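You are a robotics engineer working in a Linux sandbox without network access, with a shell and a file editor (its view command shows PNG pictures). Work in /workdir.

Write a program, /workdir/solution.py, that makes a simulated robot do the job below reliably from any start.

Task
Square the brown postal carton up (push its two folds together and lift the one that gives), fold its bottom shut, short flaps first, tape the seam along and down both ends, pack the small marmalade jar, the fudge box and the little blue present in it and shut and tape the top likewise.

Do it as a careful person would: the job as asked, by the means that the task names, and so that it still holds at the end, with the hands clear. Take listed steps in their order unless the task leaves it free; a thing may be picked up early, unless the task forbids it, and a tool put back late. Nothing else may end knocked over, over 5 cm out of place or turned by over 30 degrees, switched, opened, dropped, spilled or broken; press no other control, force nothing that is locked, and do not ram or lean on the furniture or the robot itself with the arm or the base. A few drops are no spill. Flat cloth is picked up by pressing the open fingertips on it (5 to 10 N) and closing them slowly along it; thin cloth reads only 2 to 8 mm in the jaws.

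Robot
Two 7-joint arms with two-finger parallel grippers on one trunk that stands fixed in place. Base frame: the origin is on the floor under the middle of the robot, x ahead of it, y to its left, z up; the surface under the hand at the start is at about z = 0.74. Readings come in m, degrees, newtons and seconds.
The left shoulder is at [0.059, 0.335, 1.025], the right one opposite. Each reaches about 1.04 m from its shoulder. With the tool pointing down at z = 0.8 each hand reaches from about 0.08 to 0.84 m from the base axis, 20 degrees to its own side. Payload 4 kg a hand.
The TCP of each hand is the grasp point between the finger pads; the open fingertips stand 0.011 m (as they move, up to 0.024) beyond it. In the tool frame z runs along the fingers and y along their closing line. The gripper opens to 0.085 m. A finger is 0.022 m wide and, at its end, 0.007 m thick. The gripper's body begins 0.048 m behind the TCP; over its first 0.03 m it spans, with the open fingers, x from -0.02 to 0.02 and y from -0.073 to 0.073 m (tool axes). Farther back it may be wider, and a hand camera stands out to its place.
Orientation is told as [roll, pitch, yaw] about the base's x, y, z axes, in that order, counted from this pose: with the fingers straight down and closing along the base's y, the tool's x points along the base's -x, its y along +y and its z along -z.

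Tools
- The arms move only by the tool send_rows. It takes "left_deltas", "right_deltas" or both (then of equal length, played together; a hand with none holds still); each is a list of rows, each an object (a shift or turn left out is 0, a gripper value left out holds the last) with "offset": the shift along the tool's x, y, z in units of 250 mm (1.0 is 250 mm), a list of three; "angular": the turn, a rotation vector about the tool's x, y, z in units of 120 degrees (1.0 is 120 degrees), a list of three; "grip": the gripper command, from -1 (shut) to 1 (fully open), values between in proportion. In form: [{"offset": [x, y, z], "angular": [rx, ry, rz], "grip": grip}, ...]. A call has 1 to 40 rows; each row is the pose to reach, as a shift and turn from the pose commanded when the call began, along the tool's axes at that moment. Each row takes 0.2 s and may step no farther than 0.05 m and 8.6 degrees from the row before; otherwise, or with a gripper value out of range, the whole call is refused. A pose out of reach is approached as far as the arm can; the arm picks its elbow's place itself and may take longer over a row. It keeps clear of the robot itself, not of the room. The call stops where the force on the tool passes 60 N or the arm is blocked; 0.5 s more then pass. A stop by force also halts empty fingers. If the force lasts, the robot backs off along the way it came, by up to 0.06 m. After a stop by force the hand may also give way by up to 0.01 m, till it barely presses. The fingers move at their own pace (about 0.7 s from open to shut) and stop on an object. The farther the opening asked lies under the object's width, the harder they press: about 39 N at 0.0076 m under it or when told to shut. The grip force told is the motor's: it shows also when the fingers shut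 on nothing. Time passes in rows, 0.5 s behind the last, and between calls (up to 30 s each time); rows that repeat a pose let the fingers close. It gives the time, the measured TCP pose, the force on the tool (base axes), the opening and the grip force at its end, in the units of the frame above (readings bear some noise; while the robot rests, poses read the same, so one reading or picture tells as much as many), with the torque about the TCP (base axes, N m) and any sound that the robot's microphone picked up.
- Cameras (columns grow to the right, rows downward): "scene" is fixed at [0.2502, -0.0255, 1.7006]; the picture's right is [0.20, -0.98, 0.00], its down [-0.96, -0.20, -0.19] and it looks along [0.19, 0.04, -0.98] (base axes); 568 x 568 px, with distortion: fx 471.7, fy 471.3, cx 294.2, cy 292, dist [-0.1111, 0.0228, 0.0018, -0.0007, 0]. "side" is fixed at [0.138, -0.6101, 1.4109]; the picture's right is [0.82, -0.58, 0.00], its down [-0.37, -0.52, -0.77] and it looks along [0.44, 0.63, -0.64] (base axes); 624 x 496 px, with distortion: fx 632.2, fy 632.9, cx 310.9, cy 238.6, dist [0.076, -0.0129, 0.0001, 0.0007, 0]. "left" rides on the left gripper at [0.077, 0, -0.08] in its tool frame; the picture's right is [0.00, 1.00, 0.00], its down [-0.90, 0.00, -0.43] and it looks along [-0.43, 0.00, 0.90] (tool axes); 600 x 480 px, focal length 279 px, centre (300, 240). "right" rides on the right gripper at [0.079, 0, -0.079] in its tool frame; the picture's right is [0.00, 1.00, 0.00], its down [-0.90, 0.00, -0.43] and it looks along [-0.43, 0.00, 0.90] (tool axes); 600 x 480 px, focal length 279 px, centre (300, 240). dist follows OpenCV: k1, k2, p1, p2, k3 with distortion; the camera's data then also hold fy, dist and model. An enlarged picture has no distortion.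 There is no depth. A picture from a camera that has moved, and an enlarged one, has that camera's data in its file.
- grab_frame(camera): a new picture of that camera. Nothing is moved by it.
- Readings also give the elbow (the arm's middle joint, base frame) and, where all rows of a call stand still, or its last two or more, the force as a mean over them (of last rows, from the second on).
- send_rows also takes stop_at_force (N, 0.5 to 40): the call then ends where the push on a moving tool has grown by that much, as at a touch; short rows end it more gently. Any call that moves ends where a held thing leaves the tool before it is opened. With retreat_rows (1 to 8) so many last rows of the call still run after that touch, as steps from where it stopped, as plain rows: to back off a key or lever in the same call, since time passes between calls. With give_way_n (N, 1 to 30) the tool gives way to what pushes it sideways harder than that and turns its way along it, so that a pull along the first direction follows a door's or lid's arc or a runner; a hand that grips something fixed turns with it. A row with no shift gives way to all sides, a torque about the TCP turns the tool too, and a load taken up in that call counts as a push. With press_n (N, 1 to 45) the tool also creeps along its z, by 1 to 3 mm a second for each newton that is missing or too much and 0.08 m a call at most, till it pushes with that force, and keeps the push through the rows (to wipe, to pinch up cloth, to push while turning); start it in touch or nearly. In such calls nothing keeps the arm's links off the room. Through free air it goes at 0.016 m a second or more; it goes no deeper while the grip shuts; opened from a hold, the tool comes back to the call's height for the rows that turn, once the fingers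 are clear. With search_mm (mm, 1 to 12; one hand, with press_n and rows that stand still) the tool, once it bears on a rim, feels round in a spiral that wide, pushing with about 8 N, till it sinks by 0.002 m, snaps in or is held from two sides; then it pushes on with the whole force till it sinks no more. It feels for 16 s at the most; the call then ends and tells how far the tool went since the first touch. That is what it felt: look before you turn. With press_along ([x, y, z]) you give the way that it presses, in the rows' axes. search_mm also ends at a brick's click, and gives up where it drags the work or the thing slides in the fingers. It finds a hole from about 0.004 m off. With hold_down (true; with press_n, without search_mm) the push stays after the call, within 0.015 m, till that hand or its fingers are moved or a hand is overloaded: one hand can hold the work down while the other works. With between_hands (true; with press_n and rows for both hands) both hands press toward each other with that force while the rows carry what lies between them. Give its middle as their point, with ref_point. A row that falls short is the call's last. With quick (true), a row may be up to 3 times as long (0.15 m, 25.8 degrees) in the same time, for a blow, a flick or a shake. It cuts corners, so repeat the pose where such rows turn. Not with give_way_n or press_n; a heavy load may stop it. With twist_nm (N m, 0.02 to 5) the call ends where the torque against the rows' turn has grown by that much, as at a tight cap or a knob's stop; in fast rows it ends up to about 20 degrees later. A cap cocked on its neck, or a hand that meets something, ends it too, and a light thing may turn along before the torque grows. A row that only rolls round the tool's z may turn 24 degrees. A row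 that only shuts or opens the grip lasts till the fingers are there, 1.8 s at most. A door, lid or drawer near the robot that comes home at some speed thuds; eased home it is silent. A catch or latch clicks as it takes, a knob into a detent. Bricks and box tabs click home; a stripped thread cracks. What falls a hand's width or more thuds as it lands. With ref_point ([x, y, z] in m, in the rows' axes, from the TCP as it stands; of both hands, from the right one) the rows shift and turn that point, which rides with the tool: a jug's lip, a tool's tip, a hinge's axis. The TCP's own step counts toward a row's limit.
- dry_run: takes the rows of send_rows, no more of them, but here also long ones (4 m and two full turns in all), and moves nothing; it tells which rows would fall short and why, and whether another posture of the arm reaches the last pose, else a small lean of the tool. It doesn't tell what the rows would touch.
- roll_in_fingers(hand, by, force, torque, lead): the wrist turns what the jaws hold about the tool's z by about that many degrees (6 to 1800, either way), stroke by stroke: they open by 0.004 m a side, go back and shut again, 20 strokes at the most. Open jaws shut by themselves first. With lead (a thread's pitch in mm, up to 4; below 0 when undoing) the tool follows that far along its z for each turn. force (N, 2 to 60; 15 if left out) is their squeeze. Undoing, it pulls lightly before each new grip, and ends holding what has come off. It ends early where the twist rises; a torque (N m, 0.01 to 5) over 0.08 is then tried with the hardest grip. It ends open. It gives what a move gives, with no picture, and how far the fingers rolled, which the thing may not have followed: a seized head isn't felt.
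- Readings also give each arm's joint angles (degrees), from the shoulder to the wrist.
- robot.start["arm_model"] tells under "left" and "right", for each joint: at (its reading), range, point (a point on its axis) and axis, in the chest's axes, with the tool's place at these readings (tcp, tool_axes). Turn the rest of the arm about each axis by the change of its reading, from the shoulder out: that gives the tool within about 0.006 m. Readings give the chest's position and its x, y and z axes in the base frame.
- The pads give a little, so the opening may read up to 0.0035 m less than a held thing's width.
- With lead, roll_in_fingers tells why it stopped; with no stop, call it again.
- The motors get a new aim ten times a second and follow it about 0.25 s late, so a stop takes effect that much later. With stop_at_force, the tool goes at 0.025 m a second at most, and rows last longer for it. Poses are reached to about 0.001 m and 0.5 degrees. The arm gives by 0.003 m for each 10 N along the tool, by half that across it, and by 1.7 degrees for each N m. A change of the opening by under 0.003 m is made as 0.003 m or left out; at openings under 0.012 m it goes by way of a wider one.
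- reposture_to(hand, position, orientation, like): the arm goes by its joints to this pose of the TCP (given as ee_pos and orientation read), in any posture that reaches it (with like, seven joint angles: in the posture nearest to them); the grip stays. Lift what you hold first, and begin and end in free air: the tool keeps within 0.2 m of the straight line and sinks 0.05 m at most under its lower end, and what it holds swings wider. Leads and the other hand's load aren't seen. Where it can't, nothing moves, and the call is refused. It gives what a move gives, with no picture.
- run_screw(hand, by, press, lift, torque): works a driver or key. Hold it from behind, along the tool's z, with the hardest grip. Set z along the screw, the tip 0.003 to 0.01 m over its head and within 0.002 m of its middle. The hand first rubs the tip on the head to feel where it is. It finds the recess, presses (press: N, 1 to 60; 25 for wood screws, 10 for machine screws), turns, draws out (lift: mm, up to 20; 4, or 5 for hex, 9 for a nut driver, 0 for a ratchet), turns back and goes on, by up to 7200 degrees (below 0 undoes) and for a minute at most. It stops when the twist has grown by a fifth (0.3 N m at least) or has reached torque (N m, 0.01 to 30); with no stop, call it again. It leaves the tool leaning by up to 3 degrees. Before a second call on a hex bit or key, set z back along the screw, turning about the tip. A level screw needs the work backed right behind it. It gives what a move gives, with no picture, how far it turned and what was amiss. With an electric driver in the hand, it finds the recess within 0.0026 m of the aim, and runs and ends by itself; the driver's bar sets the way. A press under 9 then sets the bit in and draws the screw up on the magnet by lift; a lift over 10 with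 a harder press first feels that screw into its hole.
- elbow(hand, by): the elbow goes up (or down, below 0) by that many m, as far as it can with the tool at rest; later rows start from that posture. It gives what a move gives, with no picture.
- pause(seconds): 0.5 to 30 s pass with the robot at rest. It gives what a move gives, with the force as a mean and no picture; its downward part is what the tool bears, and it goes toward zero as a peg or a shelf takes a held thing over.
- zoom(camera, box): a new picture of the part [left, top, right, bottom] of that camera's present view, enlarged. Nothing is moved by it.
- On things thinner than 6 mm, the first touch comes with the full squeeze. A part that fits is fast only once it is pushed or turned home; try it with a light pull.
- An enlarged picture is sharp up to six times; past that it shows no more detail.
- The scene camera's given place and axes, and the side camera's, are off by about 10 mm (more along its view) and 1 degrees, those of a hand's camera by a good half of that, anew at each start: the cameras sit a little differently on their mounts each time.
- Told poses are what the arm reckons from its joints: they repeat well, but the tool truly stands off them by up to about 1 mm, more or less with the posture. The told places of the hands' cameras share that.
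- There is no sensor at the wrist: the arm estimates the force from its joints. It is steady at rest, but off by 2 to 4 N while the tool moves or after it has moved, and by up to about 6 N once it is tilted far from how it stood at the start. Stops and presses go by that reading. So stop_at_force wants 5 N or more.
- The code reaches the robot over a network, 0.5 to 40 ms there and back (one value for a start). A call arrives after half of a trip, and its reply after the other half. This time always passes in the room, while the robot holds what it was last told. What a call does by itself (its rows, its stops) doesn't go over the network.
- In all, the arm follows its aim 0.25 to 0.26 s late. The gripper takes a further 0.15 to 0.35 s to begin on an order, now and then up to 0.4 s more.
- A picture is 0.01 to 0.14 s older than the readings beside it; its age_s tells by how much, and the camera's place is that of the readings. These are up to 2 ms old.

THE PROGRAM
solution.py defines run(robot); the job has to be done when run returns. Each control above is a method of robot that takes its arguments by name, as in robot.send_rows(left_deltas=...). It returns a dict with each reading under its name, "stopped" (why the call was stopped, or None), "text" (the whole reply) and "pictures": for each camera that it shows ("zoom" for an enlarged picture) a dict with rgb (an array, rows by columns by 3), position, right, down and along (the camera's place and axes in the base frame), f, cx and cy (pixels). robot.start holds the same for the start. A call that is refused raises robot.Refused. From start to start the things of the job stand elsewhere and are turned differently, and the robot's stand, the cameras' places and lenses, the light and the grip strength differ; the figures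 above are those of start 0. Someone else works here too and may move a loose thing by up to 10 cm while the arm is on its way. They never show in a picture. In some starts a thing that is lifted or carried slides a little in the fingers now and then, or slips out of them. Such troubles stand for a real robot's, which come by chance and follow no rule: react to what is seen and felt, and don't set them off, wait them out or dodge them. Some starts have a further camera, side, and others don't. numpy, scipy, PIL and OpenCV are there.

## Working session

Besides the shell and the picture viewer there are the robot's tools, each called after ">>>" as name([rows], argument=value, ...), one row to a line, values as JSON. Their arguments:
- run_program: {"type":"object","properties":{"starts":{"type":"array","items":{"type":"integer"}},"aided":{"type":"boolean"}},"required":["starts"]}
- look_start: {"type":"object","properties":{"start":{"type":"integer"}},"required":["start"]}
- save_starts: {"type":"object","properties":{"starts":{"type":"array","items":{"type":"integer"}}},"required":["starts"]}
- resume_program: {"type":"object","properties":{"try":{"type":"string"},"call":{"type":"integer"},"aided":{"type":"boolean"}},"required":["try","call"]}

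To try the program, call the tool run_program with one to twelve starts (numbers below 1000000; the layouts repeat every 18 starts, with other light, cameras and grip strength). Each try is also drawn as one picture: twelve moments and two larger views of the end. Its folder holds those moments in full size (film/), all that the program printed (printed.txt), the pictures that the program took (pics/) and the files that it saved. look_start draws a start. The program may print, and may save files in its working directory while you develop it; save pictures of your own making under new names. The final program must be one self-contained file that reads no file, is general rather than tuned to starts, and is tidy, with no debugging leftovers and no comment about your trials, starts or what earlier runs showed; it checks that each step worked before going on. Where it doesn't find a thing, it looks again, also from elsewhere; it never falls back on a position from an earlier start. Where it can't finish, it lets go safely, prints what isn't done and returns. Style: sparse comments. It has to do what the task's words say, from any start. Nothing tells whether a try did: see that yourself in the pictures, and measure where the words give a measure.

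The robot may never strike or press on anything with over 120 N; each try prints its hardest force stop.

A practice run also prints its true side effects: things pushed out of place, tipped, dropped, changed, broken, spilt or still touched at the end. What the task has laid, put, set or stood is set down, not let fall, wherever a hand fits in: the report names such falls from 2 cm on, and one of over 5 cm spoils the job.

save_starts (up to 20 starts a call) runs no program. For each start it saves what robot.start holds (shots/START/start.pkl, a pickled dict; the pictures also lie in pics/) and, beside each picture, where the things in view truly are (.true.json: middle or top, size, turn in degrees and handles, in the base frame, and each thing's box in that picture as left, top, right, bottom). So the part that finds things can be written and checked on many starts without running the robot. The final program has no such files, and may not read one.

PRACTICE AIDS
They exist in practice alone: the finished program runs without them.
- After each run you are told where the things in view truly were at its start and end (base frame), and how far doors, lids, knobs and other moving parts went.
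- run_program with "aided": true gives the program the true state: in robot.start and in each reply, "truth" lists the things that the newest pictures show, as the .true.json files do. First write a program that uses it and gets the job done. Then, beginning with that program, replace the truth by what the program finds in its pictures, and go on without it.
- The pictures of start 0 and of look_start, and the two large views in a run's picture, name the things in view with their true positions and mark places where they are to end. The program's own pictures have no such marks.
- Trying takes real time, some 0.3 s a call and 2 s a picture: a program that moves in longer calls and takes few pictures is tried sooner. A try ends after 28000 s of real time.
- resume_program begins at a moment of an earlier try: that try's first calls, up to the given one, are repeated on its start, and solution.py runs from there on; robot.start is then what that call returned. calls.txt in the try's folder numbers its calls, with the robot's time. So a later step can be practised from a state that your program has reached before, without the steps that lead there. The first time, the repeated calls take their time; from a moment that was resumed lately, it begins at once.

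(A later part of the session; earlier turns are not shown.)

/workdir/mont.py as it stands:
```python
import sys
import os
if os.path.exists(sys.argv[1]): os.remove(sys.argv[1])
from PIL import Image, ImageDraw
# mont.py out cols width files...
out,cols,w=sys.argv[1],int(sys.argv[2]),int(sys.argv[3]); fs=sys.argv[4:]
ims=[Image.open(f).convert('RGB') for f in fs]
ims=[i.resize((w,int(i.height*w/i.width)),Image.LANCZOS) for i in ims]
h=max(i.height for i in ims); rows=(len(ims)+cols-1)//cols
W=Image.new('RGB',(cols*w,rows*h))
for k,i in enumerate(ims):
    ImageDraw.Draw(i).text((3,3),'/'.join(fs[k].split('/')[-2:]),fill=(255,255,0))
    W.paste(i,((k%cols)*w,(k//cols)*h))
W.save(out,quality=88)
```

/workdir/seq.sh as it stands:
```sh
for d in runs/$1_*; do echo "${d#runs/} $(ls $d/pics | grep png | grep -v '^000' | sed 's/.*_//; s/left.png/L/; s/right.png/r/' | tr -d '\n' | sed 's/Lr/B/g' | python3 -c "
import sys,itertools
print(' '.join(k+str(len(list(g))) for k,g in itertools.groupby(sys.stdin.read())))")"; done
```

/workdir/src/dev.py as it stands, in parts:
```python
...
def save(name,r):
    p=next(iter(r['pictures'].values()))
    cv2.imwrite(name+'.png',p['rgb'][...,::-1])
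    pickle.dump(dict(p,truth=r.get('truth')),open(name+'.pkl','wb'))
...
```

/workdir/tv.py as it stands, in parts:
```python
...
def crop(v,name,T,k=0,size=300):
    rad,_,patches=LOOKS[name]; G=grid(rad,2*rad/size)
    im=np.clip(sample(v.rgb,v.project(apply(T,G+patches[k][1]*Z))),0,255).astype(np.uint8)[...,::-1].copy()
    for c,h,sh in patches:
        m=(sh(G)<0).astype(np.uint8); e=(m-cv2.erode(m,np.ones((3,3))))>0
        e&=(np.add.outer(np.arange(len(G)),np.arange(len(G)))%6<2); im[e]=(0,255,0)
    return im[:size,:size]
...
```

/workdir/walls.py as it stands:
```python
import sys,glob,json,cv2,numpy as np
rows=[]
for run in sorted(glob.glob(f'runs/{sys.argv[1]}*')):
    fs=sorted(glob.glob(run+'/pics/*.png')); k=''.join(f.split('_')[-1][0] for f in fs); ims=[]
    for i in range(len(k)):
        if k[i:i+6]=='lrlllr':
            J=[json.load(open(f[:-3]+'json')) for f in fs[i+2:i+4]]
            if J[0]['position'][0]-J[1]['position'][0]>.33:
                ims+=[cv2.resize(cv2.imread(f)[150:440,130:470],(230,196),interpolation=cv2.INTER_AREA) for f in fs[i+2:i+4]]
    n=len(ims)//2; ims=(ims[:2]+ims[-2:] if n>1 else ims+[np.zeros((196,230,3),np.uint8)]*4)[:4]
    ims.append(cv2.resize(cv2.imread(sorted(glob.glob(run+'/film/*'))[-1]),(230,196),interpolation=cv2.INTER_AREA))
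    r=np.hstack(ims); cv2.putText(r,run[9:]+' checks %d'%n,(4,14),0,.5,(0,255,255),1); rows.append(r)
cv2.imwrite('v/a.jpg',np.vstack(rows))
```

```bash
cd /workdir && cmp solution.py final_v1.py; python3 walls.py 077; bash seq.sh 077; bash seq.sh 076 | head -3; python3 -c "
from PIL import Image
im=Image.open('v/a.jpg'); w,h=im.size; print(w,h)
im.crop((0,0,w,h//2)).save('v/a1.jpg'); im.crop((0,h//2,w,h)).save('v/a2.jpg')"
```

```text
077_start128845 B9 r10 B1 L2 B3 L3 B1 L3 B1 L3 B1 L1 B1 L1 B3 r10 B1 L2 B1
077_start20981 B9 r10 B1 L2 B3 L3 B1 L3 B1 L7 B1 L1 B1 L1 B3 r10 B1 L2 B1
077_start315590 B9 r10 B1 L2 B3 L3 B1 L3 B1 L3 B1 L1 B1 L1 B4 r10 B1 L2 B1
077_start433777 B9 r10 B1 L2 B3 L3 B1 L3 B1 L3 B1 L1 B1 L1 B3 r10 B1 L2 B1
077_start48213 B9 r10 B1 L2 B3 L3 B1 L3 B1 L3 B1 L1 B1 L1 B3 r10 B1 L2 B1
077_start540118 B9 r10 B1 L2 B3 L3 B1 L3 B1 L3 B1 L1 B1 L1 B3 r10 B1 L2 B1
077_start651234 B10 r10 B1 L2 B3 L3 B1 L3 B1 L3 B1 L1 B1 L1 B4 r10 B1 L2 B1
077_start66027 B10 r10 B1 L2 B3 L3 B1 L3 B1 L3 B1 L1 B1 L1 B4 r10 B1 L2 B1
077_start7351 B9 r10 B1 L2 B3 L3 B1 L3 B1 L3 B1 L1 B1 L1 B3 r10 B1 L2 B1
077_start773902 B9 r10 B1 L2 B3 L3 B1 L3 B1 L3 B1 L1 B1 L1 B3 r10 B1 L2 B1
077_start89160 B10 r10 B1 L2 B3 L3 B1 L3 B1 L3 B1 L1 B1 L1 B3 r10 B1 L2 B1
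077_start902466 B11 r10 B1 L2 B3 L3 B1 L3 B1 L3 B1 L1 B1 L1 B4 r10 B1 L2 B1
076_start112 B9 r10 B1 L2 B3 L3 B1 L3 B1 L3 B1 L1 B1 L1 B3 r10 B1 L2 B1
076_start113 B9 r20 B1 L2 B3 L3 B1 L3 B1 L3 B1 L1 B1 L1 B3 r10 B1 L2 B1
076_start114 B9 r26 B1 L2 B3 L3 B1 L3 B1 L3 B1 L1 B1 L1 B3 r10 B1 L2 B1
1150 2352
```

View /workdir/v/a1.jpg

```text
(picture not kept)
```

View /workdir/v/a2.jpg

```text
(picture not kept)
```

```bash
cd /workdir && cmp solution.py final_v1.py && f() { ls runs/$1/pics/*.png | grep -v '/000' | sed -n "$2p"; }; python3 mont.py v/a.jpg 4 300 $(f 077_start20981 49,56)
```

```text
(no output)
```

View /workdir/v/a.jpg

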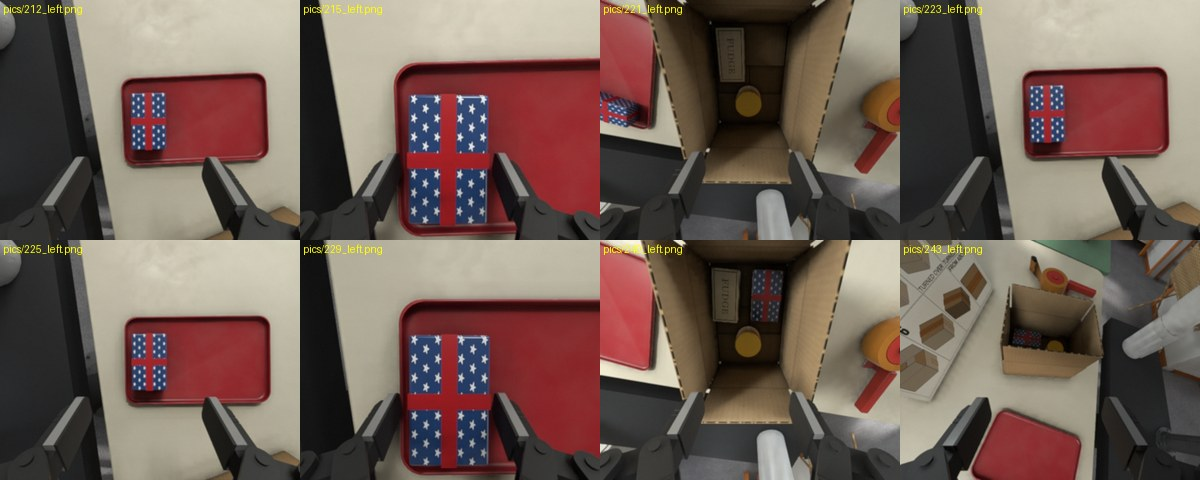

